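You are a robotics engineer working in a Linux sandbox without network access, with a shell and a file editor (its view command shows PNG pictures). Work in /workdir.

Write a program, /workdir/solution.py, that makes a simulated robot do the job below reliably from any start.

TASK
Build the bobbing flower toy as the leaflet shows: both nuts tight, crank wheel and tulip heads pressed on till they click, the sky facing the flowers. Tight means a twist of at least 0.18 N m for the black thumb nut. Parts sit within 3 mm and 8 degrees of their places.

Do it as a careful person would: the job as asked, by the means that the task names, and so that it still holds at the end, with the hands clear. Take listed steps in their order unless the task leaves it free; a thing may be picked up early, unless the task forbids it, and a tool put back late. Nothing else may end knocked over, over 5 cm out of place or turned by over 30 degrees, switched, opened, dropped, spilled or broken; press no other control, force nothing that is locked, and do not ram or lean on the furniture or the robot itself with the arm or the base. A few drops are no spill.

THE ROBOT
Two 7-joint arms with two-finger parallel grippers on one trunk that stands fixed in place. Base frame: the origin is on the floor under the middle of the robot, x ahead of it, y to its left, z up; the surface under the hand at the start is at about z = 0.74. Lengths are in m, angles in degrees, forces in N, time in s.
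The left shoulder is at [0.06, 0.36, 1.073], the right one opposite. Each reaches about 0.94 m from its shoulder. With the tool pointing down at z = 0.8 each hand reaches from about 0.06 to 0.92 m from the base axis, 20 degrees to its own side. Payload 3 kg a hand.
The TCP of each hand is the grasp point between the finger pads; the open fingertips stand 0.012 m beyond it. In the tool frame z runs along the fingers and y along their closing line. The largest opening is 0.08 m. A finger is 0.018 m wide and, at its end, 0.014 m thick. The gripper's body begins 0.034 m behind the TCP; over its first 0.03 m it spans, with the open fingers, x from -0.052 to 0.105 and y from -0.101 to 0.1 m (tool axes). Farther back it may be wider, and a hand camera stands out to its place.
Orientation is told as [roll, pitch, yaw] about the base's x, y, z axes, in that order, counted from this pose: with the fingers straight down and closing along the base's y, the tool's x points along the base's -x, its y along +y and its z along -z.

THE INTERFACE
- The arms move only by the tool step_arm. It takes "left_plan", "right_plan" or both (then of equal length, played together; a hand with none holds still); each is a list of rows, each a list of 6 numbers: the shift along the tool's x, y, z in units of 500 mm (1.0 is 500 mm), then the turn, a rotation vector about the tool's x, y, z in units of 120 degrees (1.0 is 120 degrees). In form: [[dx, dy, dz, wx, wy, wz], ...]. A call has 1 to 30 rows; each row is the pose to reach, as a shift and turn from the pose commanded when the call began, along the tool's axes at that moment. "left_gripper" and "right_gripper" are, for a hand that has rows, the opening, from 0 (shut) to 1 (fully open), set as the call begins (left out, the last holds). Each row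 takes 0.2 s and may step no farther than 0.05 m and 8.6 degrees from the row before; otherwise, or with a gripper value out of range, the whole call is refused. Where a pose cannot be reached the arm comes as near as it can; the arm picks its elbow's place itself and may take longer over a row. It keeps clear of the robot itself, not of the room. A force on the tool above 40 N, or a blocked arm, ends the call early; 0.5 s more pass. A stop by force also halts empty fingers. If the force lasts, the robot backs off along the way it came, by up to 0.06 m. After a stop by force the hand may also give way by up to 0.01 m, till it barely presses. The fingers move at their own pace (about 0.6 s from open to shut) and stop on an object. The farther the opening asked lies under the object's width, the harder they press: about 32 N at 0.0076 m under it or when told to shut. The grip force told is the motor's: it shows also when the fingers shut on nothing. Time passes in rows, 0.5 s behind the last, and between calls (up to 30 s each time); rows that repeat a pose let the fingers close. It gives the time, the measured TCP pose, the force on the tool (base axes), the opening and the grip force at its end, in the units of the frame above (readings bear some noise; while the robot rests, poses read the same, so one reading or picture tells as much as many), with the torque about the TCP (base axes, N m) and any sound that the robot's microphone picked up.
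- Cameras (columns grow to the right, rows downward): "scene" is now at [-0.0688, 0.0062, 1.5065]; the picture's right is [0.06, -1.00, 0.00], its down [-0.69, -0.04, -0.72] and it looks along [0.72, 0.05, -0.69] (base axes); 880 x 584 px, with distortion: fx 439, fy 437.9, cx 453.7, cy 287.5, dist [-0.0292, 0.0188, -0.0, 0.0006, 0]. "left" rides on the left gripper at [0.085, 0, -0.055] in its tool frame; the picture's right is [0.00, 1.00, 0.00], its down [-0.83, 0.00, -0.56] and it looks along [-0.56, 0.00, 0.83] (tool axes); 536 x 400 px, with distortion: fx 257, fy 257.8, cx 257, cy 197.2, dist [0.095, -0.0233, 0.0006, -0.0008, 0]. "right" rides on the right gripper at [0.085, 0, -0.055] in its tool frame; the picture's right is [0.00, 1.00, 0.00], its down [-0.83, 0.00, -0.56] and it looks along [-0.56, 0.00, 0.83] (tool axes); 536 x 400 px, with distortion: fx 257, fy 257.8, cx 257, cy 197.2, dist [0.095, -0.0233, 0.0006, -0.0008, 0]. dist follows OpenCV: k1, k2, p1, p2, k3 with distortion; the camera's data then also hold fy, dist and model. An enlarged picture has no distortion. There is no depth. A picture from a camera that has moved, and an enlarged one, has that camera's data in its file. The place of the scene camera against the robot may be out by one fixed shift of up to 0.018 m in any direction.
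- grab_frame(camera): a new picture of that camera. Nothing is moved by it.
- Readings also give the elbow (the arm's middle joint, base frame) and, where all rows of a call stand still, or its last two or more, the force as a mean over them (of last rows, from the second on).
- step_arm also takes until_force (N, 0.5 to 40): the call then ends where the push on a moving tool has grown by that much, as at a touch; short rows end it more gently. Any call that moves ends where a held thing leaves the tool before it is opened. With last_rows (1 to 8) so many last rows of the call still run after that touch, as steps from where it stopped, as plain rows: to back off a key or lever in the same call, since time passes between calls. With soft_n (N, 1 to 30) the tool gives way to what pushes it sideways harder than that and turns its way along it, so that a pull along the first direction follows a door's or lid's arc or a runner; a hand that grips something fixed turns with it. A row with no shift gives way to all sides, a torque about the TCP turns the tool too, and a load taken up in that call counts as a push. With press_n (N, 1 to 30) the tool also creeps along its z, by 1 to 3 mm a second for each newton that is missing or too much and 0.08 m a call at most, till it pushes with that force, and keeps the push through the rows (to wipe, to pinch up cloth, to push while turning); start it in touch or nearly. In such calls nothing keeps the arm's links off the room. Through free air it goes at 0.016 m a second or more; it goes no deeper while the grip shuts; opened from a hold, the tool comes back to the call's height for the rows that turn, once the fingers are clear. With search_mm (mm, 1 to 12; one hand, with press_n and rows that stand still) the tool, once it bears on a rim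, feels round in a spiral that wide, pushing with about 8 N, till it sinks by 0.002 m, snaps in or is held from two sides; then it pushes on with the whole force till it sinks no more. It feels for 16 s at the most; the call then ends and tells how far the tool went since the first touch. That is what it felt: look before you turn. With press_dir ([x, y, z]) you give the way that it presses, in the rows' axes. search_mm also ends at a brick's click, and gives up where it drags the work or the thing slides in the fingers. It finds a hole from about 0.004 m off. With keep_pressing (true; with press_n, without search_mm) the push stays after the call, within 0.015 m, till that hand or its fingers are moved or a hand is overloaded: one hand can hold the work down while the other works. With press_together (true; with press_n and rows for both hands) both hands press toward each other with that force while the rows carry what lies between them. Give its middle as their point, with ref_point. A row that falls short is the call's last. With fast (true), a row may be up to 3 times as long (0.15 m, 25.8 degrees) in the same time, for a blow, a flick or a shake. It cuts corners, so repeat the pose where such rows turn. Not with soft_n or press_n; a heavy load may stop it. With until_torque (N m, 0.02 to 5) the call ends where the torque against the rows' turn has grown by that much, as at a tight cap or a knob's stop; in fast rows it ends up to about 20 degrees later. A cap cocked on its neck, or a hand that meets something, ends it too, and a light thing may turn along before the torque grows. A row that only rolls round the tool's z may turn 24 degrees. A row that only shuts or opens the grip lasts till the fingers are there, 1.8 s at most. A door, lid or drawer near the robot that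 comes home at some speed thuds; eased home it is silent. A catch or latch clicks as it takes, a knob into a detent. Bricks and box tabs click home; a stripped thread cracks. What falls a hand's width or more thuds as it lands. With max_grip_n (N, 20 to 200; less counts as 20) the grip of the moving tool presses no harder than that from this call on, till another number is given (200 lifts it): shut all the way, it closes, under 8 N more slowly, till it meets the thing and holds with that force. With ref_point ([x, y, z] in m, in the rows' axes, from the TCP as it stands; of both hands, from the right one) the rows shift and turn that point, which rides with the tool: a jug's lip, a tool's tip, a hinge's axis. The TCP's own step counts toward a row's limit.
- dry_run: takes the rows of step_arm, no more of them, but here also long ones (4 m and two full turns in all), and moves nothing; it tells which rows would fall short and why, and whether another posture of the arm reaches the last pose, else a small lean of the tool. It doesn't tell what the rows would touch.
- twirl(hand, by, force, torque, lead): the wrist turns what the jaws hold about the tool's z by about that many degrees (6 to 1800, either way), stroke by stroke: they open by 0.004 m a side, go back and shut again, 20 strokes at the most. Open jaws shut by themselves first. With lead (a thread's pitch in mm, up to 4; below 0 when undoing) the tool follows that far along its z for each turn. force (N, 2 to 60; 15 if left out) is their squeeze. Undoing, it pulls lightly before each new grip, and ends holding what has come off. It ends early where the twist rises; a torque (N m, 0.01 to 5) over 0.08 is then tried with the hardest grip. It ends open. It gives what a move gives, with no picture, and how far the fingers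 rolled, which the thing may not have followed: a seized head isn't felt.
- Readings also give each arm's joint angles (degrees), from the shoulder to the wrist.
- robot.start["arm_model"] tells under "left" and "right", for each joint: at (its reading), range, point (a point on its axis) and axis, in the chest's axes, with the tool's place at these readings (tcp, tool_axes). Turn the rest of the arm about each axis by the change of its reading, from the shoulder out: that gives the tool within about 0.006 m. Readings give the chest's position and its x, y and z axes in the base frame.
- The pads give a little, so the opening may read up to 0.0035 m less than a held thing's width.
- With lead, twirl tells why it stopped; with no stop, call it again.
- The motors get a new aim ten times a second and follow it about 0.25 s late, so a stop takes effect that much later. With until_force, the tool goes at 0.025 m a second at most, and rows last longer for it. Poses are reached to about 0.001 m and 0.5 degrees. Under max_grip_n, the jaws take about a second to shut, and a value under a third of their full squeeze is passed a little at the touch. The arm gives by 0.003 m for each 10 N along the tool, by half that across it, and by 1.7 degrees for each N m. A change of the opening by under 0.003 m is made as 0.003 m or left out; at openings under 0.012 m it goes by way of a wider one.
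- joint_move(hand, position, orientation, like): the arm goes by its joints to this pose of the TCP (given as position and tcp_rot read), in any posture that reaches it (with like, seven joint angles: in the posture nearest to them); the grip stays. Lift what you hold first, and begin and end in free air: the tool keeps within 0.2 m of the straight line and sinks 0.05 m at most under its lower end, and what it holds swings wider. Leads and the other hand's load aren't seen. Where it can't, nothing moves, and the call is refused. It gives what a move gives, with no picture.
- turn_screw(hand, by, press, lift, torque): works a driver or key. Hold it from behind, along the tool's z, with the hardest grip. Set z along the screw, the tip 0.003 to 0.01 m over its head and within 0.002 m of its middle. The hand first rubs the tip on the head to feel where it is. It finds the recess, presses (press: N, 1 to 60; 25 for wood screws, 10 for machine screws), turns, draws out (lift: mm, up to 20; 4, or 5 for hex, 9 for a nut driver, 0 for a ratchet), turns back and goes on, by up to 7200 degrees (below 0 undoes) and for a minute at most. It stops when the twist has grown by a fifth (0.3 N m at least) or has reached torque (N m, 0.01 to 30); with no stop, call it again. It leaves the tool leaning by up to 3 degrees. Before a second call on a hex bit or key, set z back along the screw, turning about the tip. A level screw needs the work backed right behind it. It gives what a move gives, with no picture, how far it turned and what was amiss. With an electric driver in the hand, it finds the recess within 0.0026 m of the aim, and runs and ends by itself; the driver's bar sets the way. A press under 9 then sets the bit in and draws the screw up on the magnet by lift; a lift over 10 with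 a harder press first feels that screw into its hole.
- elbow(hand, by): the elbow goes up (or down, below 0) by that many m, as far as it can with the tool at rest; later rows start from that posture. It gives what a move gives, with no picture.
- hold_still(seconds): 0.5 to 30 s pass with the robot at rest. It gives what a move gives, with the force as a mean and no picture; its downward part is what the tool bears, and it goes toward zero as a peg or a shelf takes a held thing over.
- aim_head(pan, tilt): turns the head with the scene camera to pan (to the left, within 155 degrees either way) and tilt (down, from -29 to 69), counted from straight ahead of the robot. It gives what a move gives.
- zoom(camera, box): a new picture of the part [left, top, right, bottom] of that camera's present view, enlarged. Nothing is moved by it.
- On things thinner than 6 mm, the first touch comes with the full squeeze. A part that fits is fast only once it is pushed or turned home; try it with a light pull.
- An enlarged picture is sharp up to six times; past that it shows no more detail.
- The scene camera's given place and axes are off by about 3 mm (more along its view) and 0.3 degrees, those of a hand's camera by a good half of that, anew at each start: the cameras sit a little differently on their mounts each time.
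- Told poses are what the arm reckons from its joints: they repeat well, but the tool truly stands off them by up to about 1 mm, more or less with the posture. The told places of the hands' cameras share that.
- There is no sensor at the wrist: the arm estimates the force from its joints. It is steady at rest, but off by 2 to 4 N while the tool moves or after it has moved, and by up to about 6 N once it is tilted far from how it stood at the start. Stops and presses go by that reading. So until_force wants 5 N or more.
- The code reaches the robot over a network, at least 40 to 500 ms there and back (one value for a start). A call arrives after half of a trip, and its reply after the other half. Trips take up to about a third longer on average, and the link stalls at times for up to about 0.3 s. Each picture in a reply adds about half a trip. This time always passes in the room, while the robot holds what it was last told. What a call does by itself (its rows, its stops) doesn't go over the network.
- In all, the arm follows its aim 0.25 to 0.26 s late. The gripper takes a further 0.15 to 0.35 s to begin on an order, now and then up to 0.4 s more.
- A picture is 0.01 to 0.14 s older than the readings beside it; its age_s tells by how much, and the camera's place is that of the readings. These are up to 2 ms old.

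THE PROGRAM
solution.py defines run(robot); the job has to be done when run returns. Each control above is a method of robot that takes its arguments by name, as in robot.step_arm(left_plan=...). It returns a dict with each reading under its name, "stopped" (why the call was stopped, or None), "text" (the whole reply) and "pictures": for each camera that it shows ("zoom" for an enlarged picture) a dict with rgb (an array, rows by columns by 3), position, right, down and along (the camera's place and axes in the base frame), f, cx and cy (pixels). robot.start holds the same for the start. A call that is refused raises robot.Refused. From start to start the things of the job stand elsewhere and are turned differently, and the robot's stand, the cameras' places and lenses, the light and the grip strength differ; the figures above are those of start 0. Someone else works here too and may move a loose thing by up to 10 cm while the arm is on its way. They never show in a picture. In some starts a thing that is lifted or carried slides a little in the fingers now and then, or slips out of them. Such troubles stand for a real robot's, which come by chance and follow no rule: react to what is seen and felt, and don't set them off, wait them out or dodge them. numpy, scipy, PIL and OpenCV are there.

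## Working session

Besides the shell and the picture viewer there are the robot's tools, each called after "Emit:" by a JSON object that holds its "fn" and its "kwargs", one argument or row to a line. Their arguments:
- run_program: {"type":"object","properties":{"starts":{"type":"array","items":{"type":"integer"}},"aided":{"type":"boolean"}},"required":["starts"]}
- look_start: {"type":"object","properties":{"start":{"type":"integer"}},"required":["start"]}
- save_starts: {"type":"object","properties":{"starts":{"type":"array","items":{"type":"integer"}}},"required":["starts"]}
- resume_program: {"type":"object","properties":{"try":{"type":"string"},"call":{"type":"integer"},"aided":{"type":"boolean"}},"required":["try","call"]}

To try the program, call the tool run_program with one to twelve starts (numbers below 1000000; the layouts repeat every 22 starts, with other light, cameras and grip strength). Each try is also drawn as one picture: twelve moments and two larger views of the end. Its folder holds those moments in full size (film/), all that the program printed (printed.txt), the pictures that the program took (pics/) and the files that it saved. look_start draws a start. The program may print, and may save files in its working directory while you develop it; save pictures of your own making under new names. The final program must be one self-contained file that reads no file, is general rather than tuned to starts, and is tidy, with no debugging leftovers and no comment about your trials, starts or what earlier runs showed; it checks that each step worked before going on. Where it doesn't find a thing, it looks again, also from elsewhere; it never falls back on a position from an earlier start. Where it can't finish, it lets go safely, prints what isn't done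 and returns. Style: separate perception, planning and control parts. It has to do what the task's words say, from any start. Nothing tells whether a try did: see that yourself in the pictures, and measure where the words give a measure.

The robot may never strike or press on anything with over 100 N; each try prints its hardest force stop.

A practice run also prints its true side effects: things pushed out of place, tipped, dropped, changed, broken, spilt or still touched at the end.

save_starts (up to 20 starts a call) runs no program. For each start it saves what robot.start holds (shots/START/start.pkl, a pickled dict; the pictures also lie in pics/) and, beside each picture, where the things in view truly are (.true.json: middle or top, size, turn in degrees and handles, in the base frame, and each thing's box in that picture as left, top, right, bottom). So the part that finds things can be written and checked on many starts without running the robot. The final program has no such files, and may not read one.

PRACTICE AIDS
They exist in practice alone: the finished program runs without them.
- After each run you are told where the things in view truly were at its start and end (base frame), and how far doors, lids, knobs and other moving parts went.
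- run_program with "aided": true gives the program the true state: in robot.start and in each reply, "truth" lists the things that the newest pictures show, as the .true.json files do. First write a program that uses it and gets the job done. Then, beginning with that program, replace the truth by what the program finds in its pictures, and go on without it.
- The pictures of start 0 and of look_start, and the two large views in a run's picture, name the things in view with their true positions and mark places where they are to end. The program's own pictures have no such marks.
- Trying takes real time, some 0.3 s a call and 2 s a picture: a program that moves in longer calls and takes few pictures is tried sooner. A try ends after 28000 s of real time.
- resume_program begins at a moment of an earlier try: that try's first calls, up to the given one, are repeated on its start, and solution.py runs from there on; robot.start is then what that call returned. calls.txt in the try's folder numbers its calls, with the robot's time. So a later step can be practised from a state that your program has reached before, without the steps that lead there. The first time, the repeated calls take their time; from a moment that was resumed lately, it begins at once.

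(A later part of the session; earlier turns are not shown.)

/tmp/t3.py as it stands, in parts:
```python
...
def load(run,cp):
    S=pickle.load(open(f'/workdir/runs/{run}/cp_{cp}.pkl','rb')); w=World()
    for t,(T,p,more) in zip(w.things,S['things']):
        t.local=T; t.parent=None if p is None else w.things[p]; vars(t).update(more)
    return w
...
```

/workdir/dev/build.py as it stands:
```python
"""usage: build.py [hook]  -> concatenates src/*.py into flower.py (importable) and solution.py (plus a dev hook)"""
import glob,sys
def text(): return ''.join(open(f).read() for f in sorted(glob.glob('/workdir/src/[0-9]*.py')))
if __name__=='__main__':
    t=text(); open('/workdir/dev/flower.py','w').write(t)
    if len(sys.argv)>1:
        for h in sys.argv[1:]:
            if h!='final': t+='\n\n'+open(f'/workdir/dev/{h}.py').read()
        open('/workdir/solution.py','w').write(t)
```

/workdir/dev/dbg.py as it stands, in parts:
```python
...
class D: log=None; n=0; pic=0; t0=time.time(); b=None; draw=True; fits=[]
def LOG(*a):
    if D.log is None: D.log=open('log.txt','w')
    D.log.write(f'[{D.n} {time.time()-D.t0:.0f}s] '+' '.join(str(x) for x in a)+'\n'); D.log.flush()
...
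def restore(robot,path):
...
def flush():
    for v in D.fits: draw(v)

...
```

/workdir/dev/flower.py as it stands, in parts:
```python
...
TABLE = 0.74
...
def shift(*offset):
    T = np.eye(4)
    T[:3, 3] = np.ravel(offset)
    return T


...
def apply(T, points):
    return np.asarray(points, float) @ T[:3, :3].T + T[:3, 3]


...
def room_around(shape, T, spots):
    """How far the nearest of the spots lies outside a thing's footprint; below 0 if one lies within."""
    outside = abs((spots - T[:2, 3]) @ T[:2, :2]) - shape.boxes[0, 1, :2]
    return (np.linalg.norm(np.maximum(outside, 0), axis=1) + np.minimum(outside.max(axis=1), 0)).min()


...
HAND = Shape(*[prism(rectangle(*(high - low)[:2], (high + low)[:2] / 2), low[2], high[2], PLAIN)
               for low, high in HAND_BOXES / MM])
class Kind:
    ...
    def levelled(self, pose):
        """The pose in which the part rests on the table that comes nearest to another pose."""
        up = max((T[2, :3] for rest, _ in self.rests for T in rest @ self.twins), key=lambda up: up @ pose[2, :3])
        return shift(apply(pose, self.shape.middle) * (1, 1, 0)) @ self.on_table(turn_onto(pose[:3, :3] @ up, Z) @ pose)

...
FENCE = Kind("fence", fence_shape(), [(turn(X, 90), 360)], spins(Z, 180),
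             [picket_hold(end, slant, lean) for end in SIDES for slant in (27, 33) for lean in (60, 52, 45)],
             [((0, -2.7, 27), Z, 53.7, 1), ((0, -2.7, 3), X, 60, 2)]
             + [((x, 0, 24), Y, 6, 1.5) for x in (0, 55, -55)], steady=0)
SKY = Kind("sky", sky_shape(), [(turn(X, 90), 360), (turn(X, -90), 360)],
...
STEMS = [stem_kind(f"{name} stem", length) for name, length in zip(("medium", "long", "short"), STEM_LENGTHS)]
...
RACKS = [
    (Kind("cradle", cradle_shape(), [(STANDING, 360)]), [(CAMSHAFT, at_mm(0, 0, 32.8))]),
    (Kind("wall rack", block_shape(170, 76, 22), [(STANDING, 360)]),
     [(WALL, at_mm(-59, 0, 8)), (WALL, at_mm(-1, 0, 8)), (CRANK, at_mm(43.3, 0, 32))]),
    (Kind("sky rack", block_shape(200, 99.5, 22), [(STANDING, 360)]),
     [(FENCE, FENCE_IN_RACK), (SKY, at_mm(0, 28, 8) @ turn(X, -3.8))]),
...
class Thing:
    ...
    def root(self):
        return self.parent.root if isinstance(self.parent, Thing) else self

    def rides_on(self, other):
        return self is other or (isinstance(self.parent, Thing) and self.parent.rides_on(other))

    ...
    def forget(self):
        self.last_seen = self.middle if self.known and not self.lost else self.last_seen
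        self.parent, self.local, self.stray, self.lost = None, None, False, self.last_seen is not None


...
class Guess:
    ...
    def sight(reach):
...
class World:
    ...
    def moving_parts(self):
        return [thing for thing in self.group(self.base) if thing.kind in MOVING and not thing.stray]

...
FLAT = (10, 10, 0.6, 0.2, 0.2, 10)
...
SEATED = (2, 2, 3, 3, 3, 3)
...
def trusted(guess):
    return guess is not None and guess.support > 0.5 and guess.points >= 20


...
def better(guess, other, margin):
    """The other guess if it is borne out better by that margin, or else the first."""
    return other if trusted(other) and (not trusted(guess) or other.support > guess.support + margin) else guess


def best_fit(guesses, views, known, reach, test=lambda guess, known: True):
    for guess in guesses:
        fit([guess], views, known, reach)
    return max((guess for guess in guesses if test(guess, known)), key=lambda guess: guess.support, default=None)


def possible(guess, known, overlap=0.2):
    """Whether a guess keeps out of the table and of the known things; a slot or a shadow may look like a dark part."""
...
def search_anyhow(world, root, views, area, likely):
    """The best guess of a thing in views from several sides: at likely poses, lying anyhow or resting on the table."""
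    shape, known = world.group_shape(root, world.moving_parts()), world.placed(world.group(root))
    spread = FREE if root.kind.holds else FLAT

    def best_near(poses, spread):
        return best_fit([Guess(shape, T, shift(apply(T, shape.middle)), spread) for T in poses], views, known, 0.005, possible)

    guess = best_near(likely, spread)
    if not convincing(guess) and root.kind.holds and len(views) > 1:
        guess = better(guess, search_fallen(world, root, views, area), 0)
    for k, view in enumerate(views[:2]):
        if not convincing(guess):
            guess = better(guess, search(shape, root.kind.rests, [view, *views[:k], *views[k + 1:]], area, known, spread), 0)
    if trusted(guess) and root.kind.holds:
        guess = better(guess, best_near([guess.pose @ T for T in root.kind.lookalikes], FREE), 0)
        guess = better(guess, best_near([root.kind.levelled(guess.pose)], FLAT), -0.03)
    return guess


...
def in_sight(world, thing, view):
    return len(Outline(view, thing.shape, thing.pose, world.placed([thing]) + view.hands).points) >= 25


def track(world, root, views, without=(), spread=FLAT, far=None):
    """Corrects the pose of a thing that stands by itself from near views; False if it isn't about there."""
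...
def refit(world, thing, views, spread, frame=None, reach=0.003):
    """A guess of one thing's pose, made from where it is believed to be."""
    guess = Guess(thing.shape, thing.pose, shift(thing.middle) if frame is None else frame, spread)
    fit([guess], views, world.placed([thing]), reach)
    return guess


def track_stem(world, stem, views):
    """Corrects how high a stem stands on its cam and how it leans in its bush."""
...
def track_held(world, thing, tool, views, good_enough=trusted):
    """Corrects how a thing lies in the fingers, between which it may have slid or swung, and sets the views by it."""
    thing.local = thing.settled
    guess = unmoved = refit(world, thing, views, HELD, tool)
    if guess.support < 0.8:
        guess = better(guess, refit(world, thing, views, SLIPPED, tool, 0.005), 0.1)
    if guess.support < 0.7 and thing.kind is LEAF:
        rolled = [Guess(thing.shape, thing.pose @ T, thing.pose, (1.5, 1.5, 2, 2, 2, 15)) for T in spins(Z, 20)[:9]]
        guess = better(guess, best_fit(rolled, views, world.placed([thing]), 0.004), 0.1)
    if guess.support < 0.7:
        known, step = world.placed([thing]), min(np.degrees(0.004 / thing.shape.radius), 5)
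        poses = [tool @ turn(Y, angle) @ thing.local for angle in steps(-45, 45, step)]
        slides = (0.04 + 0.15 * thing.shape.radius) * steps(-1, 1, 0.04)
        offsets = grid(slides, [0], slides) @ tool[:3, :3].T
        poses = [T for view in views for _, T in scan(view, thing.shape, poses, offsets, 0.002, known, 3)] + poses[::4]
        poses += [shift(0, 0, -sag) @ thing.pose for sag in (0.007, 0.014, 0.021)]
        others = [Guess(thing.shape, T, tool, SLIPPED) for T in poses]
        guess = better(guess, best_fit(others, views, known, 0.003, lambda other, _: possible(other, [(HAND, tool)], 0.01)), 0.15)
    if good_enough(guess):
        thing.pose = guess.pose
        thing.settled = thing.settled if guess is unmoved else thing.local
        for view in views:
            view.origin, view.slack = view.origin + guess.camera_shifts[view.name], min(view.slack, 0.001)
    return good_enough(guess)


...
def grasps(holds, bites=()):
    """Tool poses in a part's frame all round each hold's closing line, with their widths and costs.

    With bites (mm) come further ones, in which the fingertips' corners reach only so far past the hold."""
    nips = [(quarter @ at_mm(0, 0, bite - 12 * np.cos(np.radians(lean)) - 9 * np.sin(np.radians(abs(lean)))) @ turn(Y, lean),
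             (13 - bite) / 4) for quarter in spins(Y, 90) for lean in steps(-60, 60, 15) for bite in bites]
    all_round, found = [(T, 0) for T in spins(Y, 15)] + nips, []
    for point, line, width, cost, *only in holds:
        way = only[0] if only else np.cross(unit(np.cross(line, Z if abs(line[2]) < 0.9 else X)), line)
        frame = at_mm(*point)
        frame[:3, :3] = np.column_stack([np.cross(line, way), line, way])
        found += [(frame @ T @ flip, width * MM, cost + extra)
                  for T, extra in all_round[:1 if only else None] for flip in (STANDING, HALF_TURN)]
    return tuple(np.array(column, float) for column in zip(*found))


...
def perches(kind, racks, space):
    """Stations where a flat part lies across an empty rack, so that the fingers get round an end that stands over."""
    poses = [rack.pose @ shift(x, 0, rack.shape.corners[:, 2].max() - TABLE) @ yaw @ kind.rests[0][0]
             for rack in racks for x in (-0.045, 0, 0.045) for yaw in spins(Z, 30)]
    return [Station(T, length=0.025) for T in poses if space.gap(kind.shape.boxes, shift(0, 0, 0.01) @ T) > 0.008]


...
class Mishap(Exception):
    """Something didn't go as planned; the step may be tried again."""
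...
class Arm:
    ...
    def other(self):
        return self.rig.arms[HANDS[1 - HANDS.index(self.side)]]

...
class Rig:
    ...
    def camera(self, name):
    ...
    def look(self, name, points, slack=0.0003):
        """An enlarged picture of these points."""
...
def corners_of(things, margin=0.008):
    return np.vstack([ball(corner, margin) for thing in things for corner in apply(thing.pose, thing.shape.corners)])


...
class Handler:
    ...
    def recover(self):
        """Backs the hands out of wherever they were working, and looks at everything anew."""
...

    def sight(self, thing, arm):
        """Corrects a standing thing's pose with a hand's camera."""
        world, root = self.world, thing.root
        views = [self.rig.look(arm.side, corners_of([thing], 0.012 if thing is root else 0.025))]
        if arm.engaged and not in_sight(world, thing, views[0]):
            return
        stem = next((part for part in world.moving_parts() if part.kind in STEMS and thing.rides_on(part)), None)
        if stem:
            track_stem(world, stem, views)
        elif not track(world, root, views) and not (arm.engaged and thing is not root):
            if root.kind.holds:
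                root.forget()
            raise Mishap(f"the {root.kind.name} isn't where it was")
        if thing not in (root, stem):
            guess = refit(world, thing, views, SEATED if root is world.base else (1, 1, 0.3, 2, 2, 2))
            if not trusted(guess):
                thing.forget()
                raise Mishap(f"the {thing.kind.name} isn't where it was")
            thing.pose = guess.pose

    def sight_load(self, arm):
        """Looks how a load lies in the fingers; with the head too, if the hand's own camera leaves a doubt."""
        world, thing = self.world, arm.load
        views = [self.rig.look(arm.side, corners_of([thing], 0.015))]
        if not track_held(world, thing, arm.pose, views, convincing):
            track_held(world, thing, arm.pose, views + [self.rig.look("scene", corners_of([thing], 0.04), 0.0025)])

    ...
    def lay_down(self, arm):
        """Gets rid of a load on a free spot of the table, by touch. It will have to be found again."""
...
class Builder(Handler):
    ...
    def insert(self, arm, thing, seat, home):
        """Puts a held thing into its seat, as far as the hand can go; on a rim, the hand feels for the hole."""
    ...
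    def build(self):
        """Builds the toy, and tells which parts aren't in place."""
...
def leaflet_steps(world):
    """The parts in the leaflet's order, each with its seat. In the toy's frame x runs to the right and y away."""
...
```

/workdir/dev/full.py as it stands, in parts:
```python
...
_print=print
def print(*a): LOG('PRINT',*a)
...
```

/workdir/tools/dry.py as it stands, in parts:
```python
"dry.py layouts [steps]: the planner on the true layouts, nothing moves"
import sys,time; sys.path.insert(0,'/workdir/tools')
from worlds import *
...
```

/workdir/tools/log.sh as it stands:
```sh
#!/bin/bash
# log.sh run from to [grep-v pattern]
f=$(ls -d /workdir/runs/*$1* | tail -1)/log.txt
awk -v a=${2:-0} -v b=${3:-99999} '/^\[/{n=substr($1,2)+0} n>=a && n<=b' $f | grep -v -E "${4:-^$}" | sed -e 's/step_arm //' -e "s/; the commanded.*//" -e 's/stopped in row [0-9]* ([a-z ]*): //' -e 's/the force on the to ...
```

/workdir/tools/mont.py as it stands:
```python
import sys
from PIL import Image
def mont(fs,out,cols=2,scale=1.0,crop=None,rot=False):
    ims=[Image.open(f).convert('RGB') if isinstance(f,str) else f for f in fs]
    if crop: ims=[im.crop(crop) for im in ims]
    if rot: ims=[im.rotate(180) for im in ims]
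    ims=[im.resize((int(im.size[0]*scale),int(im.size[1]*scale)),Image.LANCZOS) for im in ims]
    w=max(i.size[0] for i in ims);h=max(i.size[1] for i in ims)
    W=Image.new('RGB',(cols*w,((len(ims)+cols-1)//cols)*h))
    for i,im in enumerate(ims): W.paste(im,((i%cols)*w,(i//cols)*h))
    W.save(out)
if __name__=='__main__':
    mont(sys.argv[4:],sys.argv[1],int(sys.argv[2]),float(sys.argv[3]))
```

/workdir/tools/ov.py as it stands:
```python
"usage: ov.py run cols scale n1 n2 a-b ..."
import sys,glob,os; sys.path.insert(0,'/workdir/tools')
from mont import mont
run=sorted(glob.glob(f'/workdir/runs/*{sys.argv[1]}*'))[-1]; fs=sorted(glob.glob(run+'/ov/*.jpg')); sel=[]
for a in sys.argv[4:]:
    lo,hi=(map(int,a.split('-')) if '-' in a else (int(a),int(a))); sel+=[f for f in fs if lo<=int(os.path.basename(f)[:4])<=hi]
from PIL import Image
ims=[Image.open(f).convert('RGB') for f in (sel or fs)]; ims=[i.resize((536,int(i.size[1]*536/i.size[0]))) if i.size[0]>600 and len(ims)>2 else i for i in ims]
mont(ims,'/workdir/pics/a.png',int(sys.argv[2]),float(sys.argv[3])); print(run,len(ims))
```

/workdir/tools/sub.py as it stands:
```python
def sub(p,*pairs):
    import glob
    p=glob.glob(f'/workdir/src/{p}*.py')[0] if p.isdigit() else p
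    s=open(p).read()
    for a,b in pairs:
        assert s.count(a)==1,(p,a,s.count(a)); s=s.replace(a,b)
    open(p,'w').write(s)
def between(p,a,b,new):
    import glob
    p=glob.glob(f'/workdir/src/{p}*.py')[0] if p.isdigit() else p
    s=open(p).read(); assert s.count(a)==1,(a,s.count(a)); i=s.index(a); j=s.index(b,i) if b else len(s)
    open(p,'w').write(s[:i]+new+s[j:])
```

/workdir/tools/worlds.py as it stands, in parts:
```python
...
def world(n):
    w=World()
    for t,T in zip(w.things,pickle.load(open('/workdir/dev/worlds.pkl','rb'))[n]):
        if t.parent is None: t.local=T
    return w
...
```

```bash
cd /workdir && export OMP_NUM_THREADS=1 && grep -n "def room_around" -A8 src/*.py && python - <<'E'
import sys; sys.path.insert(0,'/workdir/tools')
from sub import *
sub('35',("""        guess = better(guess, best_near([root.kind.levelled(guess.pose)], FLAT), -0.03)
""","""        level = root.kind.levelled(guess.pose)
        ledges = [rack.shape.corners[:, 2].max() for rack in world.racks
                  if rack.known and room_around(rack.shape, rack.pose, apply(level, shape.middle)[None, :2]) < 0.001]
        guess = better(guess, best_near([shift(0, 0, max(ledges, default=0)) @ level], FLAT), -0.03)
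"""))
sub('50',("rack.shape.corners[:, 2].max() - TABLE)","rack.shape.corners[:, 2].max() - TABLE)"))
E
cat > dev/fen.py <<'E'
def run(robot):
    global leaflet_steps
    b=restore(robot,pickle.load(open('/workdir/runs/053_start329/fa_0576.pkl','rb'))['state']); D.done=17; D.n=561; b.upset=False
    S=list(leaflet_steps(b.world))[17:]; leaflet_steps=lambda w:S; b.prepare=lambda:None
    _lu=b.line_up; once=[1]
    def line_up(arm,thing,seat,eyes):
        if once and thing.kind is FENCE:
            once.pop(); _lu(arm,thing,seat,eyes); b.recover(); b.lay_down(arm); raise Mishap('TEST lay down')
        return _lu(arm,thing,seat,eyes)
    b.line_up=line_up
    try: left=b.build()
    except Exception: LOG(traceback.format_exc()); left=['CRASH']
    flush(); LOG('END',left); _print(left,D.n,'calls',round(time.time()-D.t0),'s real',b.rig.readings['time'],'s robot')
E
python dev/build.py dbg full fen; python - <<'E'
import sys; sys.path.insert(0,'/workdir/dev')
from flower import *
for k,_ in RACKS: print(k.name,k.shape.corners[:,2].max(), k.rests[0][0][2,3])
print(FENCE.rests[0][0].round(3))
E
sed -n 555,564p runs/053_start329/calls.txt; W=200 bash tools/log.sh 053_start329 558 564 | grep -v "fit \["
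```

```text
src/20_shapes.py:73:def room_around(shape, T, spots):
src/20_shapes.py-74-    """How far the nearest of the spots lies outside a thing's footprint; below 0 if one lies within."""
src/20_shapes.py-75-    outside = abs((spots - T[:2, 3]) @ T[:2, :2]) - shape.boxes[0, 1, :2]
src/20_shapes.py-76-    return (np.linalg.norm(np.maximum(outside, 0), axis=1) + np.minimum(outside.max(axis=1), 0)).min()
src/20_shapes.py-77-
src/20_shapes.py-78-
src/20_shapes.py-79-def joined(placed):
src/20_shapes.py-80-    return Shape(*[loft.moved(T) for shape, T in placed for loft in shape.lofts])
src/20_shapes.py-81-
cradle 0.041 0.74
wall rack 0.022 0.74
sky rack 0.022 0.74
stem rack 0.034 0.74
[[ 1.     0.     0.     0.   ]
 [ 0.     0.    -1.     0.027]
 [ 0.     1.     0.     0.743]
 [ 0.     0.     0.     1.   ]]
555 1803.1 s step_arm
556 1805.3 s step_arm
557 1806.7 s step_arm
558 1809.5 s step_arm
559 1816.0 s step_arm
560 1818.6 s step_arm
561 1823.6 s joint_move
562 1823.8 s zoom
563 1831.2 s step_arm
564 1834.4 s step_arm
[558] left 10 {} [737.6 299.5 865.6] yaw -162 lean 44>17 F [ 1.2 -2.5 -0.5] o 35.0 
[558] survey
[559] left 28 {left_gripper: 1.0} [ 453.6 510.4 1000.4] yaw -47 lean 7>15 F [ 0.1 -0.8 -1.9] o 80.1 (J, [97, 39, -118, 150, 46, 53, -101]) 
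[560] left 9 {} [ 400.1 549.4 1000.3] yaw -25 lean 0>0 F [ 1.9 0.4 -1.6] o 80.1 
[561] joint_move left 0 {position: [0.4, 0.55, 1.0], orientation: [0.0, 0.0, -25.0], like: [-22, -25, -8, 152, -4, 53, -51]} [ 400.5 550.2 1000.5] yaw -25 lean 0>110 F [ 1.2 -0.1 -0.9] o 80.1 (J, [-18
[562] look_about
[563] right 19 {right_gripper: 1.0} [ 545.6 -93.6 1015. ] yaw 53 lean 11>-115 F [-1.2 1.8 0.6] o 80.1 (J, [29, 10, 2, 113, -7, 67, -19]) 
[564] right 12 {} [ 610.8 105.9 1015.2] yaw 65 lean 16>-116 F [-2.2 1.7 -1.8] o 80.1 
```

Emit:
{"fn": "resume_program", "kwargs": {
  "try": "053_start329",
  "call": 561
}}

```text
start 329: the program ran to its end; ended at 3125 s after 386 calls; force stops 0; side effects: none; picture: runs/054_start329/film.png
truly, at the start (base frame, m): crank toy base middle [0.786, 0.041, 0.798], turned -88.0 degrees; blue side wall middle [0.7, 0.342, 0.791], turned -126.0 degrees; blue side wall middle [0.665, 0.295, 0.791], turned -126.0 degrees; camshaft middle [0.663, 0.043, 0.773], turned 100.0 degrees; green deck middle [0.584, 0.036, 0.753], turned -95.0 degrees; medium green stem middle [0.842, -0.319, 0.809], turned -93.0 degrees; leaf pair middle [0.678, -0.172, 0.747], turned -134.0 degrees; long green stem middle [0.848, -0.227, 0.821], turned -93.0 degrees; leaf pair middle [0.659, -0.246, 0.747], turned -68.0 degrees; short green stem middle [0.845, -0.273, 0.798], turned -93.0 degrees; leaf pair middle [0.646, -0.323, 0.747], turned -42.0 degrees; red toadstool middle [0.85, -0.181, 0.784], turned -93.0 degrees; white fence middle [0.846, 0.364, 0.775], turned -126.0 degrees; sky board middle [0.897, 0.327, 0.852], turned -126.0 degrees; black thumb nut middle [0.618, -0.126, 0.748], turned -100.0 degrees; black thumb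 nut middle [0.607, -0.195, 0.748], turned -98.0 degrees
truly, at the end (base frame, m): crank toy base middle [0.73, 0.079, 0.798], turned -96.0 degrees; blue side wall middle [0.741, 0.194, 0.789], turned -96.0 degrees; blue side wall middle [0.718, -0.035, 0.789], turned -95.0 degrees; camshaft middle [0.728, 0.073, 0.801], turned -6.0 degrees; green deck middle [0.73, 0.079, 0.845], turned -96.0 degrees; medium green stem middle [0.736, 0.131, 0.873], turned -99.0 degrees; leaf pair middle [0.733, 0.077, 0.93], turned 85.0 degrees; long green stem middle [0.732, 0.078, 0.893], turned -92.0 degrees; leaf pair middle [0.738, 0.131, 0.897], turned -97.0 degrees; short green stem middle [0.726, 0.028, 0.868], turned -92.0 degrees; leaf pair middle [0.726, 0.029, 0.881], turned -95.0 degrees; red toadstool middle [0.691, 0.169, 0.77], turned -66.0 degrees; white fence middle [0.677, 0.055, 0.773], turned -95.0 degrees; sky board middle [0.781, 0.074, 0.85], turned -96.0 degrees; black thumb nut middle [0.719, 0.173, 0.852], turned 139.0 degrees; black thumb nut middle [0.74, -0.014, 0.852], turned -171.0 degrees
[] 947 calls 1466 s real 3124.4 s robot
```

```bash
cd /workdir; W=1200 python tools/story.py 054_start329; W=200 bash tools/log.sh 054_start329 560 950 | grep -E "find_anyhow|pick |place |Trouble|put_down|lay_down|rake|give_room|insert|slide|NONE" | uniq | head -90
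```

```text
== 054_start329
  i18 585 lay_down; 589 NOPLAN fence; 614 fence slipped out of fingers; 651 fence GONE x7; 835 lay_down; 840 TEST lay down; 866 fence slipped out of fingers
[575] find_anyhow fence [0.8 0.37] s0.82 [800.8 361.6 765.5] (z-axis, array([ 0.88, -0.48, 0. ])) 12s
 pick left [779.9 373.1 776.6] yaw -29 lean 0>24 open 80 back [-0. -0. 55.] cost 1.9 in-part [ 0. 11. 3.]
 place left [717.3 328.3 776.3] yaw 174 lean 0>54 open 80 back [-0. -0. 55.] cost 2.1 in-part [ 0. 11. 3.] 4.5s
[585] -> plan NONE 1.0s
[585] lay_down left
[589] !! install no hand can bring the fence to its place as things stand
[589] PRINT Trouble: no hand can bring the fence to its place as things stand.
[606] find_anyhow fence [ 0.6 -0.12] s0.83 [ 579. -118.8 744.1] (z-axis, array([ 0.01, -1. , 0. ])) 2s
 pick right [ 579. -119. 757.2] yaw -179 lean 15>1 open 76 back [-14. -0. 53.] cost 0.0 in-part [ 0. 13. 27.]
 place right [ 843.6 -293.6 790.1] yaw 117 lean 15>-63 open 76 back [-6. 13. 53.] cost 0.4 in-part [ 0. 13. 27.] 8.0s
[614] PRINT Trouble: the fence slipped out of the fingers.
[632] find_anyhow fence [ 0.6 -0.13] s0.88 [ 580.5 -125.7 746.4] (z-axis, array([ 0.04, -1. , 0. ])) 1s
 pick right [ 580.5 -125.8 759.5] yaw 3 lean 15>2 open 76 back [-14. -0. 53.] cost 0.0 in-part [ 0. 13. 27.]
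 place right [ 843.7 -293.6 790.1] yaw -63 lean 15>-63 open 76 back [-6. 13. 53.] cost 0.4 in-part [ 0. 13. 27.] 8.6s
[643] put_down right
 pick right [ 860.3 -358.5 787.5] yaw 17 lean 45>57 open 35 back [-21. -33. 39.] cost 1.4 in-part [65. 11. 41.]
 place right [671.5 66.7 787.5] yaw 153 lean 52>-27 open 20 back [-39. 20. 34.] cost 2.0 in-part [-65. -11. 41.] 0.7s
[651] PRINT Trouble: the fence isnt where it was.
[670] find_anyhow fence [ 0.85 -0.31] s0.80 [ 845.1 -292.8 777.9] (z-axis, array([-0.89, -0.46, -0. ])) 11s
 pick right [ 862.3 -357.6 788.3] yaw 18 lean 45>58 open 35 back [-21. -33. 39.] cost 1.4 in-part [65. 11. 41.]
 place right [671.5 66.7 787.5] yaw 153 lean 52>-27 open 20 back [-39. 19. 34.] cost 2.0 in-part [-65. -11. 41.] 0.6s
[676] PRINT Trouble: the fence isnt where it was.
[694] find_anyhow fence [ 0.85 -0.31] s0.83 [ 845.1 -292.8 777.8] (z-axis, array([-0.89, -0.46, -0. ])) 11s
 pick right [ 862.3 -357.6 788.3] yaw 18 lean 45>58 open 35 back [-21. -33. 39.] cost 1.4 in-part [-65. -11. 41.]
 place right [671.6 66.7 787.5] yaw 153 lean 52>-27 open 20 back [-39. 19. 34.] cost 2.0 in-part [-65. -11. 41.] 0.5s
[699] PRINT Trouble: the fence isnt where it was.
[717] find_anyhow fence [ 0.85 -0.31] s0.83 [ 845.2 -292.8 777.9] (z-axis, array([-0.89, -0.46, -0. ])) 12s
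 pick right [ 862.4 -357.6 788.3] yaw 18 lean 45>58 open 35 back [-21. -33. 39.] cost 1.4 in-part [65. 11. 41.]
 place right [671.6 66.7 787.4] yaw 153 lean 52>-27 open 20 back [-39. 20. 34.] cost 2.0 in-part [-65. -11. 41.] 0.6s
[723] PRINT Trouble: the fence isnt where it was.
[742] find_anyhow fence [ 0.85 -0.31] s0.83 [ 845.1 -292.7 778. ] (z-axis, array([-0.89, -0.46, -0. ])) 13s
 pick right [ 862.3 -357.5 788.4] yaw 18 lean 45>58 open 35 back [-21. -33. 39.] cost 1.4 in-part [65. 11. 41.]
 place right [671.5 66.7 787.5] yaw 153 lean 52>-27 open 20 back [-39. 19. 34.] cost 2.0 in-part [-65. -11. 41.] 0.7s
[748] PRINT Trouble: the fence isnt where it was.
[766] find_anyhow fence [ 0.85 -0.31] s0.81 [ 845.1 -293. 777.9] (z-axis, array([-0.89, -0.46, -0. ])) 15s
 pick right [ 862.2 -357.8 788.4] yaw 18 lean 45>58 open 35 back [-21. -33. 39.] cost 1.4 in-part [-65. -11. 41.]
 place right [671.5 66.8 787.4] yaw 153 lean 52>-27 open 20 back [-39. 20. 34.] cost 2.0 in-part [-65. -11. 41.] 0.7s
[772] PRINT Trouble: the fence isnt where it was.
[790] find_anyhow fence [ 0.85 -0.31] s0.80 [ 844.9 -292.8 777.9] (z-axis, array([-0.89, -0.46, 0. ])) 33s
 pick right [ 862.1 -357.6 788.4] yaw 18 lean 45>58 open 35 back [-21. -33. 39.] cost 1.4 in-part [-65. -11. 41.]
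 place right [671.5 66.7 787.5] yaw 153 lean 52>-27 open 20 back [-39. 20. 34.] cost 2.0 in-part [-65. -11. 41.] 0.6s
[796] PRINT Trouble: the fence isnt where it was.
[814] find_anyhow fence [ 0.85 -0.31] s0.80 [ 845.1 -292.6 778. ] (z-axis, array([-0.89, -0.46, -0. ])) 11s
 pick right [ 863.6 -356.7 788.4] yaw 20 lean 40>66 open 35 back [-14. -32. 42.] cost 1.3 in-part [65. 11. 40.]
 place right [671.7 66.7 791. ] yaw 153 lean 60>-27 open 20 back [-43. 21. 28.] cost 2.3 in-part [-65. -11. 40.] 0.5s
[835] lay_down right
[840] PRINT Trouble: TEST lay down.
[855] find_anyhow fence [ 0.6 -0.12] s0.89 [ 560.7 -119.1 744.3] (z-axis, array([-0.98, -0.18, -0. ])) 2s
 pick left [ 560.5 -119.2 755.5] yaw -80 lean 0>99 open 76 back [ 0. -0. 55.] cost 0.0 in-part [-0. 11. 27.]
 place left [693.5 331.1 776.3] yaw -126 lean 0>59 open 76 back [-0. -0. 55.] cost 2.1 in-part [ 0. 11. 27.] 6.8s
[866] PRINT Trouble: the fence slipped out of the fingers.
[884] find_anyhow fence [0.69 0.33] s0.85 [681.2 335.8 765.3] (z-axis, array([-0.81, 0.59, -0. ])) 11s
 pick left [708.1 397.1 776. ] yaw -27 lean 45>-66 open 35 back [-16. 36. 39.] cost 1.4 in-part [ 65. -11. 41.]
 place left [672. -64.2 787.3] yaw -153 lean 52>27 open 35 back [-39. -20. 34.] cost 1.4 in-part [ 65. -11. 41.] 0.4s
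[899] insert left fence
[906] slide base
 pick right [730.8 -87.3 838.3] yaw 90 lean 15>90 open 78 back [ 0. -14. 53.] cost 0.0 in-part [118. -0. 98.]
 place right [718.4 -36.6 838.3] yaw 84 lean 15>84 open 78 back [ -1. -14. 53.] cost 0.0 in-part [118. -0. 98.] 1.0s
 pick left [837. 311.6 929.1] yaw -105 lean 6>-80 open 66 back [-1. 5. 55.] cost 0.0 in-part [ 48. 0. 181.]
 place left [777.1 26. 927.2] yaw -96 lean 5>-97 open 13 back [ 1. 5. 55.] cost 0.8 in-part [ 48. 0. 181.] 0.5s
[938] insert left sky
```

```bash
cd /workdir && W=170 bash tools/log.sh 054_start329 576 585 | cut -c1-170 | grep -v "^ p" | head -42; W=170 bash tools/log.sh 054_start329 607 614 | head -24;  W=170 bash tools/log.sh 054_start329 644 651 | head -30; W=170 bash tools/log.sh 054_start329 857 866 | head -30;  python tools/ov.py 054_start329 4 .8 577-585 609-613 645-651 858-866
```

```text
[576] left 27 {left_gripper: 1.0} [779.1 372.2 831.8] yaw -29 lean 0>35 F [ 0.6 -1.8 -1.3] o 80.1 (J, [-7, 47, 8, 84, -8, 49, -26]) 
[577] fit [577] fence s0.86 n157 d[ 0.3 -0.6 0. -0.1 -0. 0. ] {}
[578] left 1 {} [779.6 372.2 820.6] yaw -29 lean 0>35 F [ 0.7 -0.7 -1.1] o 80.1 
[579] left 7 {until_force: 8} [780.3 372.9 776.3] yaw -29 lean 0>-74 F [-0.4 -1.4 -1.1] o 80.1 
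[580] fit [580] fence s0.91 n94 d[-0.3 -0.1 -0.1 -0. -0. 0.1] {}
[581] left 1 {left_gripper: 0.0} [780.3 372.8 776.3] yaw -29 lean 0>-74 F [-0.3 -1.3 -1.2] o 58.8 
[582] left 6 {} [780.2 372.4 811.6] yaw -29 lean 0>-74 F [ 0.9 -1. -2.2] o 58.8 
[582] carry
[583] left 23 {} [681.6 340.9 811.2] yaw -143 lean 0>127 F [ 1.9 -1.8 -1.3] o 58.8 (J, [-26, 39, 29, 109, -29, 39, -123]) 
[584] left 11 {} [717.1 328.6 836.6] yaw 174 lean 0>84 F [-0.3 -2.1 -2.3] o 58.8 
[585] fit [585] fence s0.63 n78 d[-0.8 -0.4 0.3 -0.1 2.3 -0.6] {}
[585] fit [585] fence s0.68 n84 d[-1. -0.5 0.3 -0.2 2.7 -0.7] {}
[585] fit [585] fence s0.10 n39 d[ 0.1 -0.3 -1.4 0.6 1.1 0.7] {}
[585] fit [585] fence s0.44 n75 d[-3.1 -0.7 0.6 1.4 3.9 1.2] {}
[585] fit [585] fence s0.83 n36 d[-3.1 0. -3.8 0.2 3.8 -0.3] {}
[585] fit [585] fence s0.08 n53 d[ 0.4 0.3 -1.2 -0.4 0.4 -0.2] {}
[585] fit [585] fence s0.08 n62 d[ 2.1 0.2 -0.8 0.4 -2.6 -0.4] {}
[585] fit [585] fence s0.18 n111 d[ 1.2 -0.1 2.4 -0.3 0.6 -0.6] {}
[585] fit [585] fence s0.63 n84 d[-1. -0.6 0.4 -0.2 9. -0.8] {}
[585] fit [585] fence s0.67 n84 d[-1.1 -0.4 0.3 -0.1 -3.4 -0.5] {}
[585] fit [585] fence s0.35 n86 d[-1.7 -0.1 -0.3 0.2 -5.2 -0.3] {}
[585] fit [585] fence s0.28 n81 d[-0.5 0.1 -1.7 0.2 -3.3 -0.4] {}
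[585] fit [585] fence s0.08 n108 d[ 0.4 -0.2 1.4 -0.8 -1.5 0.7] {}
[585] fit [585] fence s0.24 n87 d[ 1.5 -0.5 -3.6 -1.1 -2.3 -0.3] {}
[585] fit [585] fence s0.08 n109 d[-1. -0.6 0.9 0.9 -4.7 0.8] {}
[585] fit [585] fence s0.08 n118 d[ 0.6 0.2 0.1 -0. 2.4 -0.1] {}
[585] plan fence
[585] -> plan NONE 1.0s
[585] rescue fence
[585] lay_down left
[607] right 20 {right_gripper: 0.946} [ 522. -232.1 999.4] yaw 140 lean 11>1 F [-2.2 1.2 0.3] o 75.9 (J, [37, -11, -21, 145, -12, 35, -115]) 
[608] right 17 {} [ 565.2 -119.8 810. ] yaw -179 lean 15>1 F [-0.4 -0.3 0.7] o 75.9 (J, [40, 27, -14, 133, -5, 8, -147]) 
[609] fit [609] fence s0.70 n159 d[-0. -0.5 -0.7 0. -0.1 -0.2] {}
[609] fit [609] fence s0.70 n159 d[-0. -0.5 -0.7 0. -0.1 3.8] {}
[610] right 1 {} [ 567.9 -119.4 798.9] yaw -179 lean 15>-1 F [-1.4 0. 0.5] o 75.9 
[611] right 7 {until_force: 8} [ 578.7 -119. 756.6] yaw -180 lean 15>1 F [-2.4 1.2 0. ] o 75.9 
[612] fit [612] fence s0.71 n143 d[ 0. 0.1 -0.4 -0.1 -0.1 0.6] {}
[612] fit [612] fence s0.71 n143 d[ 0. 0.1 -0.4 -0.1 -0.1 -3.4] {}
[612] fit [612] fence s0.51 n173 d[ 0.1 0.3 -0.3 0. -0. 4.5] {}
[613] right 1 {right_gripper: 0.0} [ 578.7 -119. 756.7] yaw -180 lean 15>0 F [-2.4 1.1 0.1] o 52.6 
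[614] right 3 {} [ 578.9 -119.1 767. ] yaw -179 lean 15>1 F [-2.1 1.4 0.6] o 0.0 STOP the held thing left the tool
[614] !! take the fence slipped out of the fingers
[614] !! install the fence slipped out of the fingers
[614] PRINT Trouble: the fence slipped out of the fingers.
[614] recover
[614] withdraw right
[644] right 22 {until_force: 6} [ 845. -293.3 789.9] yaw -63 lean 15>-63 F [-3. 0.3 3. ] o 52.4 
[644] withdraw right
[645] right 1 {right_gripper: 0.946} [ 845. -293.7 788.1] yaw -63 lean 15>-62 F [-2.8 0.6 -0.8] o 75.3 
[646] right 10 {} [ 837.8 -280.9 840.9] yaw -63 lean 15>-62 F [-1.9 2.8 -0.5] o 75.3 
[646] plan fence
[646] -> plan 
 pick right [ 860.3 -358.5 787.5] yaw 17 lean 45>57 open 35 back [-21. -33. 39.] cost 1.4 in-part [65. 11. 41.]
 place right [671.5 66.7 787.5] yaw 153 lean 52>-27 open 20 back [-39. 20. 34.] cost 2.0 in-part [-65. -11. 41.] 0.7s
[646] take fence
[647] right 26 {right_gripper: 0.443} [ 839.1 -391.4 827.1] yaw 18 lean 45>57 F [-1.4 1. 0.1] o 35.3 (J, [-44, 70, 50, 81, -2, 30, -41]) 
[648] fit [648] fence s0.81 n106 d[ 1.5 -1.4 0.4 -0.1 -0.1 0.2] {}
[649] right 1 {} [ 844.3 -386.1 818.3] yaw 18 lean 45>57 F [-1.3 0.7 -0.5] o 35.3 
[650] right 7 {until_force: 8} [ 862.8 -359.6 788.3] yaw 18 lean 46>57 F [-2.5 -0.8 -0.4] o 35.3 
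[651] fit [651] fence s0.19 n84 d[ 2.4 2.2 -0.3 0. 0. 1.2] {}
[651] !! take the fence isnt where it was
[651] !! install the fence isnt where it was
[651] PRINT Trouble: the fence isnt where it was.
[651] recover
[651] withdraw right
[857] left 18 {} [ 560.8 -119.3 810.4] yaw -80 lean 0>10 F [ 0.6 -1.7 -2.1] o 75.9 (J, [18, 50, 31, 90, -32, 48, -18]) 
[858] fit [858] fence s0.92 n171 d[ 0.4 0.4 -0.5 0. 0. -0.3] {}
[859] left 1 {} [ 561. -118.8 799.7] yaw -80 lean 0>163 F [ 0.5 -2.3 -1.2] o 75.9 
[860] left 7 {until_force: 8} [ 561.2 -119.1 754.8] yaw -80 lean 0>73 F [-0.1 -0.4 -1.9] o 75.9 
[861] fit [861] fence s0.90 n156 d[ 0.5 0.2 -0.2 -0.1 0. -0.2] {}
[862] left 1 {left_gripper: 0.0} [ 561.2 -119.1 754.7] yaw -80 lean 0>73 F [-0.2 -0.4 -2. ] o 52.4 
[863] left 3 {} [ 561. -118.5 770. ] yaw -80 lean 0>73 F [-0.3 -1. -3. ] o 52.4 
[863] carry
[864] left 27 {} [694. 331.3 836. ] yaw -126 lean 0>80 F [-0.5 -1.4 -2.2] o 52.4 (J, [-33, 42, 38, 106, -36, 45, -102]) 
[865] fit [865] fence s0.90 n148 d[ 0.1 -0.7 -0.2 0.3 -0.2 0.2] {}
[866] left 6 {until_force: 8} [693.4 329.8 800.5] yaw -126 lean 0>28 F [ 0.2 -0.2 -1.7] o 42.6 STOP the held thing left the tool
[866] !! carry the fence slipped out of the fingers
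[866] !! install the fence slipped out of the fingers
[866] PRINT Trouble: the fence slipped out of the fingers.
[866] recover
[866] withdraw left
/workdir/runs/054_start329 10
```

View /workdir/pics/a.png

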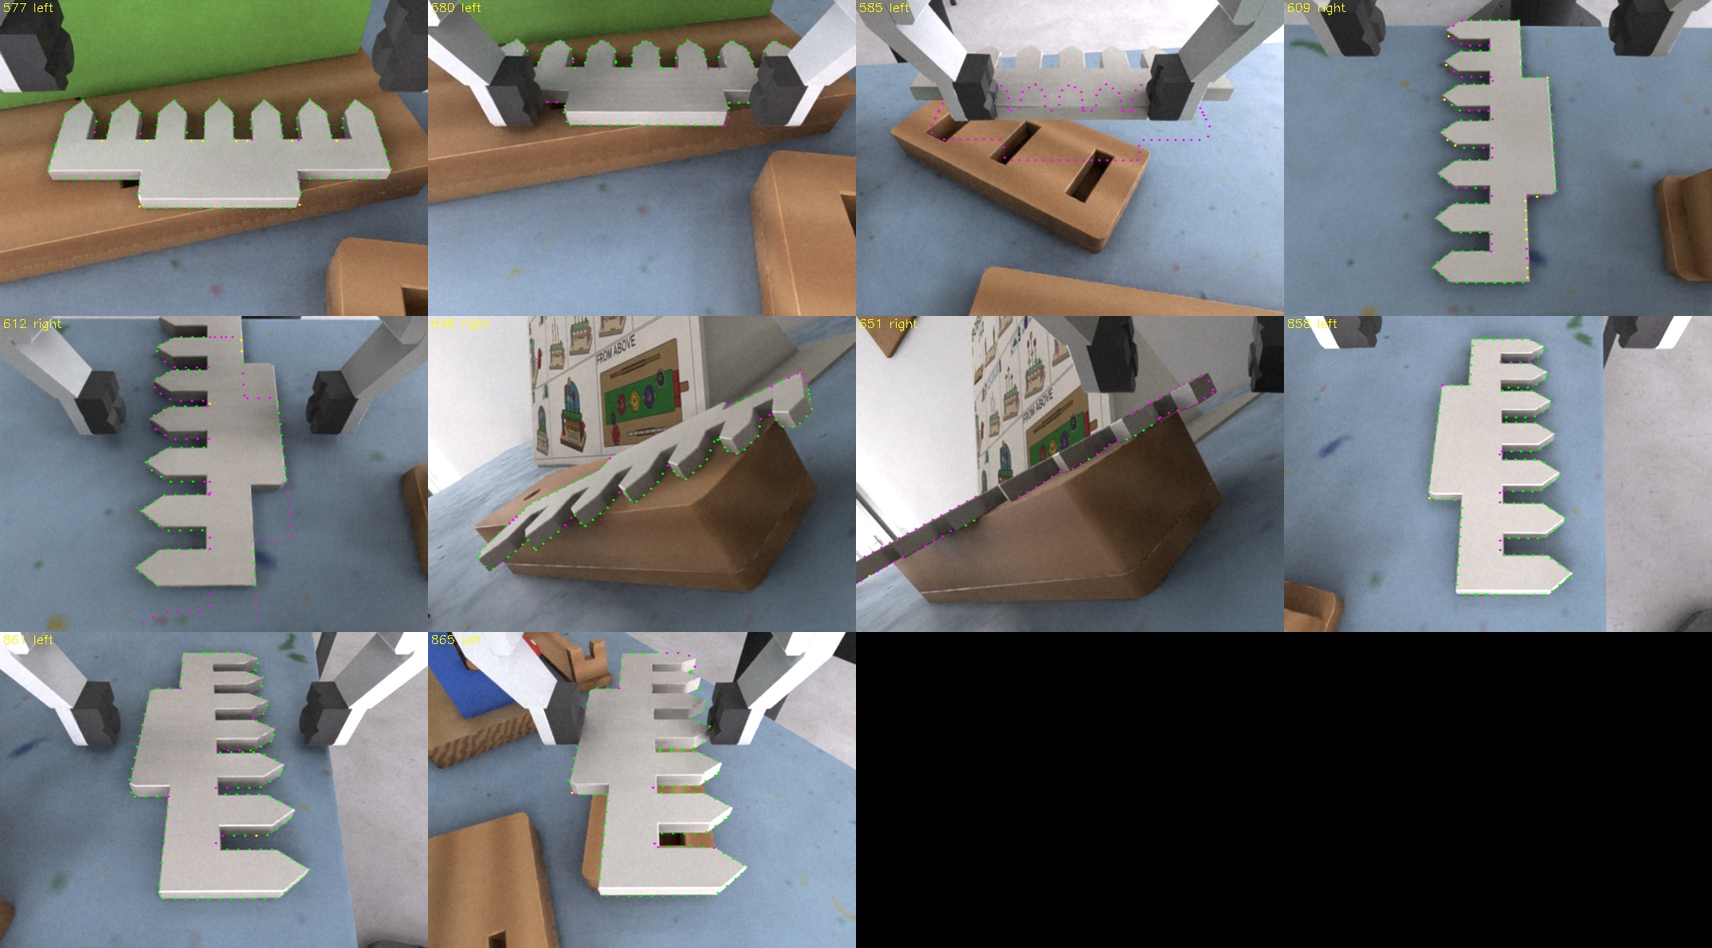

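```bash
cd /workdir && python - <<'E'
import sys; sys.path.insert(0,'/workdir/tools')
from sub import *
between('70','    def sight(self, thing, arm):','    def sight_load(','''    def sight(self, thing, arm):
        """Corrects a standing thing's pose with a hand's camera. If it can't be made out between the fingers, their grip will tell."""
        world, root = self.world, thing.root
        views = [self.rig.look(arm.side, corners_of([thing], 0.012 if thing is root else 0.025))]
        if arm.engaged and not in_sight(world, thing, views[0]):
            return
        stem = next((part for part in world.moving_parts() if part.kind in STEMS and thing.rides_on(part)), None)
        if stem:
            track_stem(world, stem, views)
        elif not track(world, root, views) and not arm.engaged:
            if root.kind.holds:
                root.forget()
            raise Mishap(f"the {root.kind.name} isn't where it was")
        if thing not in (root, stem):
            guess = refit(world, thing, views, SEATED if root is world.base else (1, 1, 0.3, 2, 2, 2))
            if trusted(guess):
                thing.pose = guess.pose
            elif not arm.engaged:
                thing.forget()
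                raise Mishap(f"the {thing.kind.name} isn't where it was")

''')
sub('35',("""        guess = better(guess, best_fit(others, views, known, 0.003, lambda other, _: possible(other, [(HAND, tool)], 0.01)), 0.15)
""","""        guess = better(guess, best_fit(others, views, known, 0.003, plausible), 0.15)
"""),("""    thing.local = thing.settled
    guess = unmoved""","""    def plausible(other, _):
        return other.points > unmoved.points / 2 and possible(other, [(HAND, tool)], 0.01)

    thing.local = thing.settled
    guess = unmoved"""))
sub('25',("[((0, -2.7, 27), Z, 53.7, 1), ((0, -2.7, 3), X, 60, 2)]\n             + [","[((0, y, z), line, width, -y / 0.8) for y in (-2, -2.8) for z, line, width in ((27, Z, 53.7), (3, X, 60))]\n             + ["))
sub('50',("(13 - bite) / 4) for quarter","(13 - bite) / 4 + abs(lean) / 10 / bite) for quarter"))
E
python dev/build.py; L(){ W=190 bash tools/log.sh 053_start$1 $2 $3 | grep -v "^ p" | tail -$4; echo; }; L 324 64 70 16; L 328 193 199 14; L 328 392 397 10; L 339 512 519 30; L 340 540 547 12; L 325 322 328 8
```

```text
[66] left 17 {until_force: 7} [ 755.2 -103.2 805.9] yaw 176 lean 32>-5 F [ 1.1 0.5 -0.9] o 11.7 
[66] withdraw left base
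[67] left 1 {left_gripper: 0.425} [ 755.1 -102.8 804.8] yaw 176 lean 32>-5 F [ 1.3 0. -2.5] o 33.8 
[68] left 10 {} [ 727.4 -100.5 852.4] yaw 176 lean 32>-5 F [ 1.2 0.3 -3.7] o 33.8 
[68] check wall
[70] fit [69, 70] grp s0.68 n319 d[ 0.5 0.2 0.2 -0. -0.1 0. ] {left: [0.5, -0.1, -0.1], right: [-0.6, 0.0, -0.7]}
[70] fit [69, 70] grp s0.68 n317 d[ 0.5 0.2 0.2 -0. -0. -1.6] {left: [0.4, -0.1, -0.1], right: [-0.6, 0.0, -0.8]}
[70] fit [69, 70] grp s0.69 n316 d[-3.9 0.2 0.2 -0. -0. 5.1] {left: [1.0, -0.0, -0.2], right: [-0.0, -0.0, -0.7]}
[70] fit [69, 70] wall s0.90 n119 d[ 0.7 0.7 -0.3 -1.6 0.5 -1.2] {right: [-0.4, -0.4, 0.1]}
[70] fit [69, 70] wall s0.89 n125 d[ 0.3 -0.6 -3.9 0. 0. 0.3] {right: [-0.2, 0.3, 1.0]}
[70] fit [69, 70] wall s0.29 n145 d[-0.1 0.5 -0.9 -0.8 0.1 0.6] | grp s0.66 n328 d[ 0.1 -0.1 0.2 0. -0. -0. ] {left: [0.5, -0.2, 0.1], right: [-0.5, -0.0, -0.6]}
[70] !! check the wall isnt in its place
[70] !! install the wall isnt in its place
[70] PRINT Trouble: the wall isnt in its place.
[70] recover
[70] survey

[195] screw right nut
[196] twirl right 0 {by: 1200, force: 15, torque: 0.12, lead: 1.0} [764.1 -76.4 862.7] yaw -81 lean 1>-140 F [ 2.5 0.5 -1.4] o 40.9 (J, [29, 53, -11, 68, 10, 60, 99]) 
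[196] TEXT fingers rolled: 960.0 | strokes: 6
[197] twirl right 0 {by: 1200, force: 15, torque: 0.12, lead: 1.0} [763.3 -77.1 858.6] yaw -92 lean 1>-103 F [0.5 0.9 0.6] o 40.9 (J, [31, 54, -14, 69, 12, 59, 108]) 
[197] TEXT fingers rolled: 910.0 | strokes: 6
[198] twirl right 0 {by: 1200, force: 15, torque: 0.12, lead: 1.0} [763. -77.3 856.6] yaw 49 lean 1>-120 F [2.2 0.5 1.1] o 40.9 (J, [15, 54, 10, 69, -10, 59, -23]) STOP the twist at the wris
[198] TEXT fingers rolled: 260.0 | strokes: 4 | stopped: the twist at the wrist rose to the torque asked for
[199] twirl right 0 {by: 120, force: 60, torque: 0.27, lead: 1.0} [763.5 -77.5 870.3] yaw 31 lean 1>-158 F [ 2.2 -0.4 0.8] o 80.0 (J, [17, 52, 7, 68, -7, 60, -6]) STOP touch
[199] TEXT stopped: touch
[199] !! screw the right arm was stopped: touch
[199] !! install the right arm was stopped: touch
[199] PRINT Trouble: the right arm was stopped: touch
[199] recover
[199] withdraw right

[393] right 5 {} [ 692.9 -168.5 805.4] yaw 19 lean 30>20 F [1.9 2.1 3.6] o 39.9 
[394] fit [394] leaf pair s1.00 n134 d[-2.9 -0.1 -0.2 -0.1 -0. -0.5] {}
[395] right 1 {} [ 694.6 -166.6 795.3] yaw 19 lean 30>18 F [2.2 1.2 2.9] o 39.9 
[396] right 7 {until_force: 8} [ 715. -159.4 759.2] yaw 18 lean 30>18 F [0.4 1.9 4.2] o 39.9 STOP touch
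[397] fit [397] leaf pair s0.90 n132 d[ 2. 0.7 -0.1 0.1 0.1 0.7] {}
[397] !! take the fingers didnt get round the leaf pair
[397] !! install the fingers didnt get round the leaf pair
[397] PRINT Trouble: the fingers didnt get round the leaf pair.
[397] recover
[397] withdraw right

[512] right 1 {} [ 807.3 -188.3 825.5] yaw 139 lean 45>-41 F [ 1.1 -1.3 2.3] o 55.9 
[513] right 7 {until_force: 8} [ 830.5 -209.6 793.9] yaw 139 lean 44>-41 F [ 2.4 -1.8 0.9] o 55.9 
[514] fit [514] grp s0.80 n219 d[ 0.1 -0.5 0.1 -0.1 -0.1 -0.1] {}
[514] fit [514] grp s0.80 n219 d[-4.9 -0.5 0.1 -0.1 -0.1 -2.8] {}
[514] fit [514] grp s0.80 n219 d[-14.8 -5.5 0.1 -0.1 -0.1 -13.8] {}
[514] fit [514] grp s0.79 n219 d[10.1 -0.5 0.1 -0.2 -0.1 8.2] {}
[514] fit [514] toadstool s0.91 n144 d[-0.4 0.4 0.1 0.6 -0.1 0.1] {}
[515] right 1 {right_gripper: 0.0} [ 830.5 -209.6 793.9] yaw 139 lean 44>-41 F [ 2.4 -1.8 1. ] o 32.2 
[516] right 6 {} [ 830.6 -209. 828.3] yaw 139 lean 44>-41 F [ 0.1 -2.4 0.8] o 32.2 
[516] carry
[517] right 27 {} [666.3 117.1 838.5] yaw -168 lean 45>12 F [1.2 0.4 1. ] o 32.2 (J, [34, 49, 4, 88, -88, 18, -77]) 
[518] fit [518] toadstool s0.65 n126 d[ 0.1 -0.1 0.4 0. 0.6 -0.2] {}
[518] fit [518] toadstool s0.79 n130 d[ 1. 0.1 0. -0.8 10.1 -0.3] {}
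[519] fit [518, 519] toadstool s0.67 n127 d[ 0.1 -0.1 0.4 0. 0.6 -0.2] {}
[519] fit [518, 519] toadstool s0.82 n131 d[ 1. 0.1 -0. -1. 10.5 -0.4] {}
[519] plan toadstool
[519] -> plan NONE 4.1s
[519] rescue toadstool
[519] lay_down right

[546] right 7 {until_force: 8} [ 826. -180.3 794.1] yaw 61 lean 44>62 F [-0.4 -0.2 -0.9] o 55.9 
[547] fit [547] grp s0.43 n134 d[-2. 0.1 0.5 0.1 -0. -1.6] {}
[547] fit [547] grp s0.39 n122 d[-0.7 -6.3 0. 0. 0.1 0.6] {}
[547] fit [547] grp s0.39 n106 d[ 3.7 5. 0.5 0. -0. -1.2] {}
[547] fit [547] grp s0.39 n107 d[ 3.9 3.1 0.5 0. -0. 1.6] {}
[547] fit [547] grp s0.43 n134 d[ 2.7 5. 0.5 0.1 -0. 1. ] {}
[547] fit [547] toadstool s0.40 n104 d[-0.2 -0.2 0.3 -0. -0.1 -0.1] {}
[547] !! take the toadstool isnt where it was
[547] !! install the toadstool isnt where it was
[547] PRINT Trouble: the toadstool isnt where it was.
[547] recover
[547] withdraw right

[326] take leaf pair
[327] right 27 {right_gripper: 0.497} [ 657.9 -352.8 810.7] yaw 92 lean 0>-144 F [-0.1 1.1 1.4] o 39.4 (J, [1, 32, -1, 116, 0, 32, -92]) 
[328] fit [328] leaf pair s0.08 n122 d[-0. 0. 0. 0. 0. -0.] {}
[328] !! take the leaf pair isnt where it was
[328] !! install the leaf pair isnt where it was
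[328] PRINT Trouble: the leaf pair isnt where it was.
[328] recover
[328] survey
```

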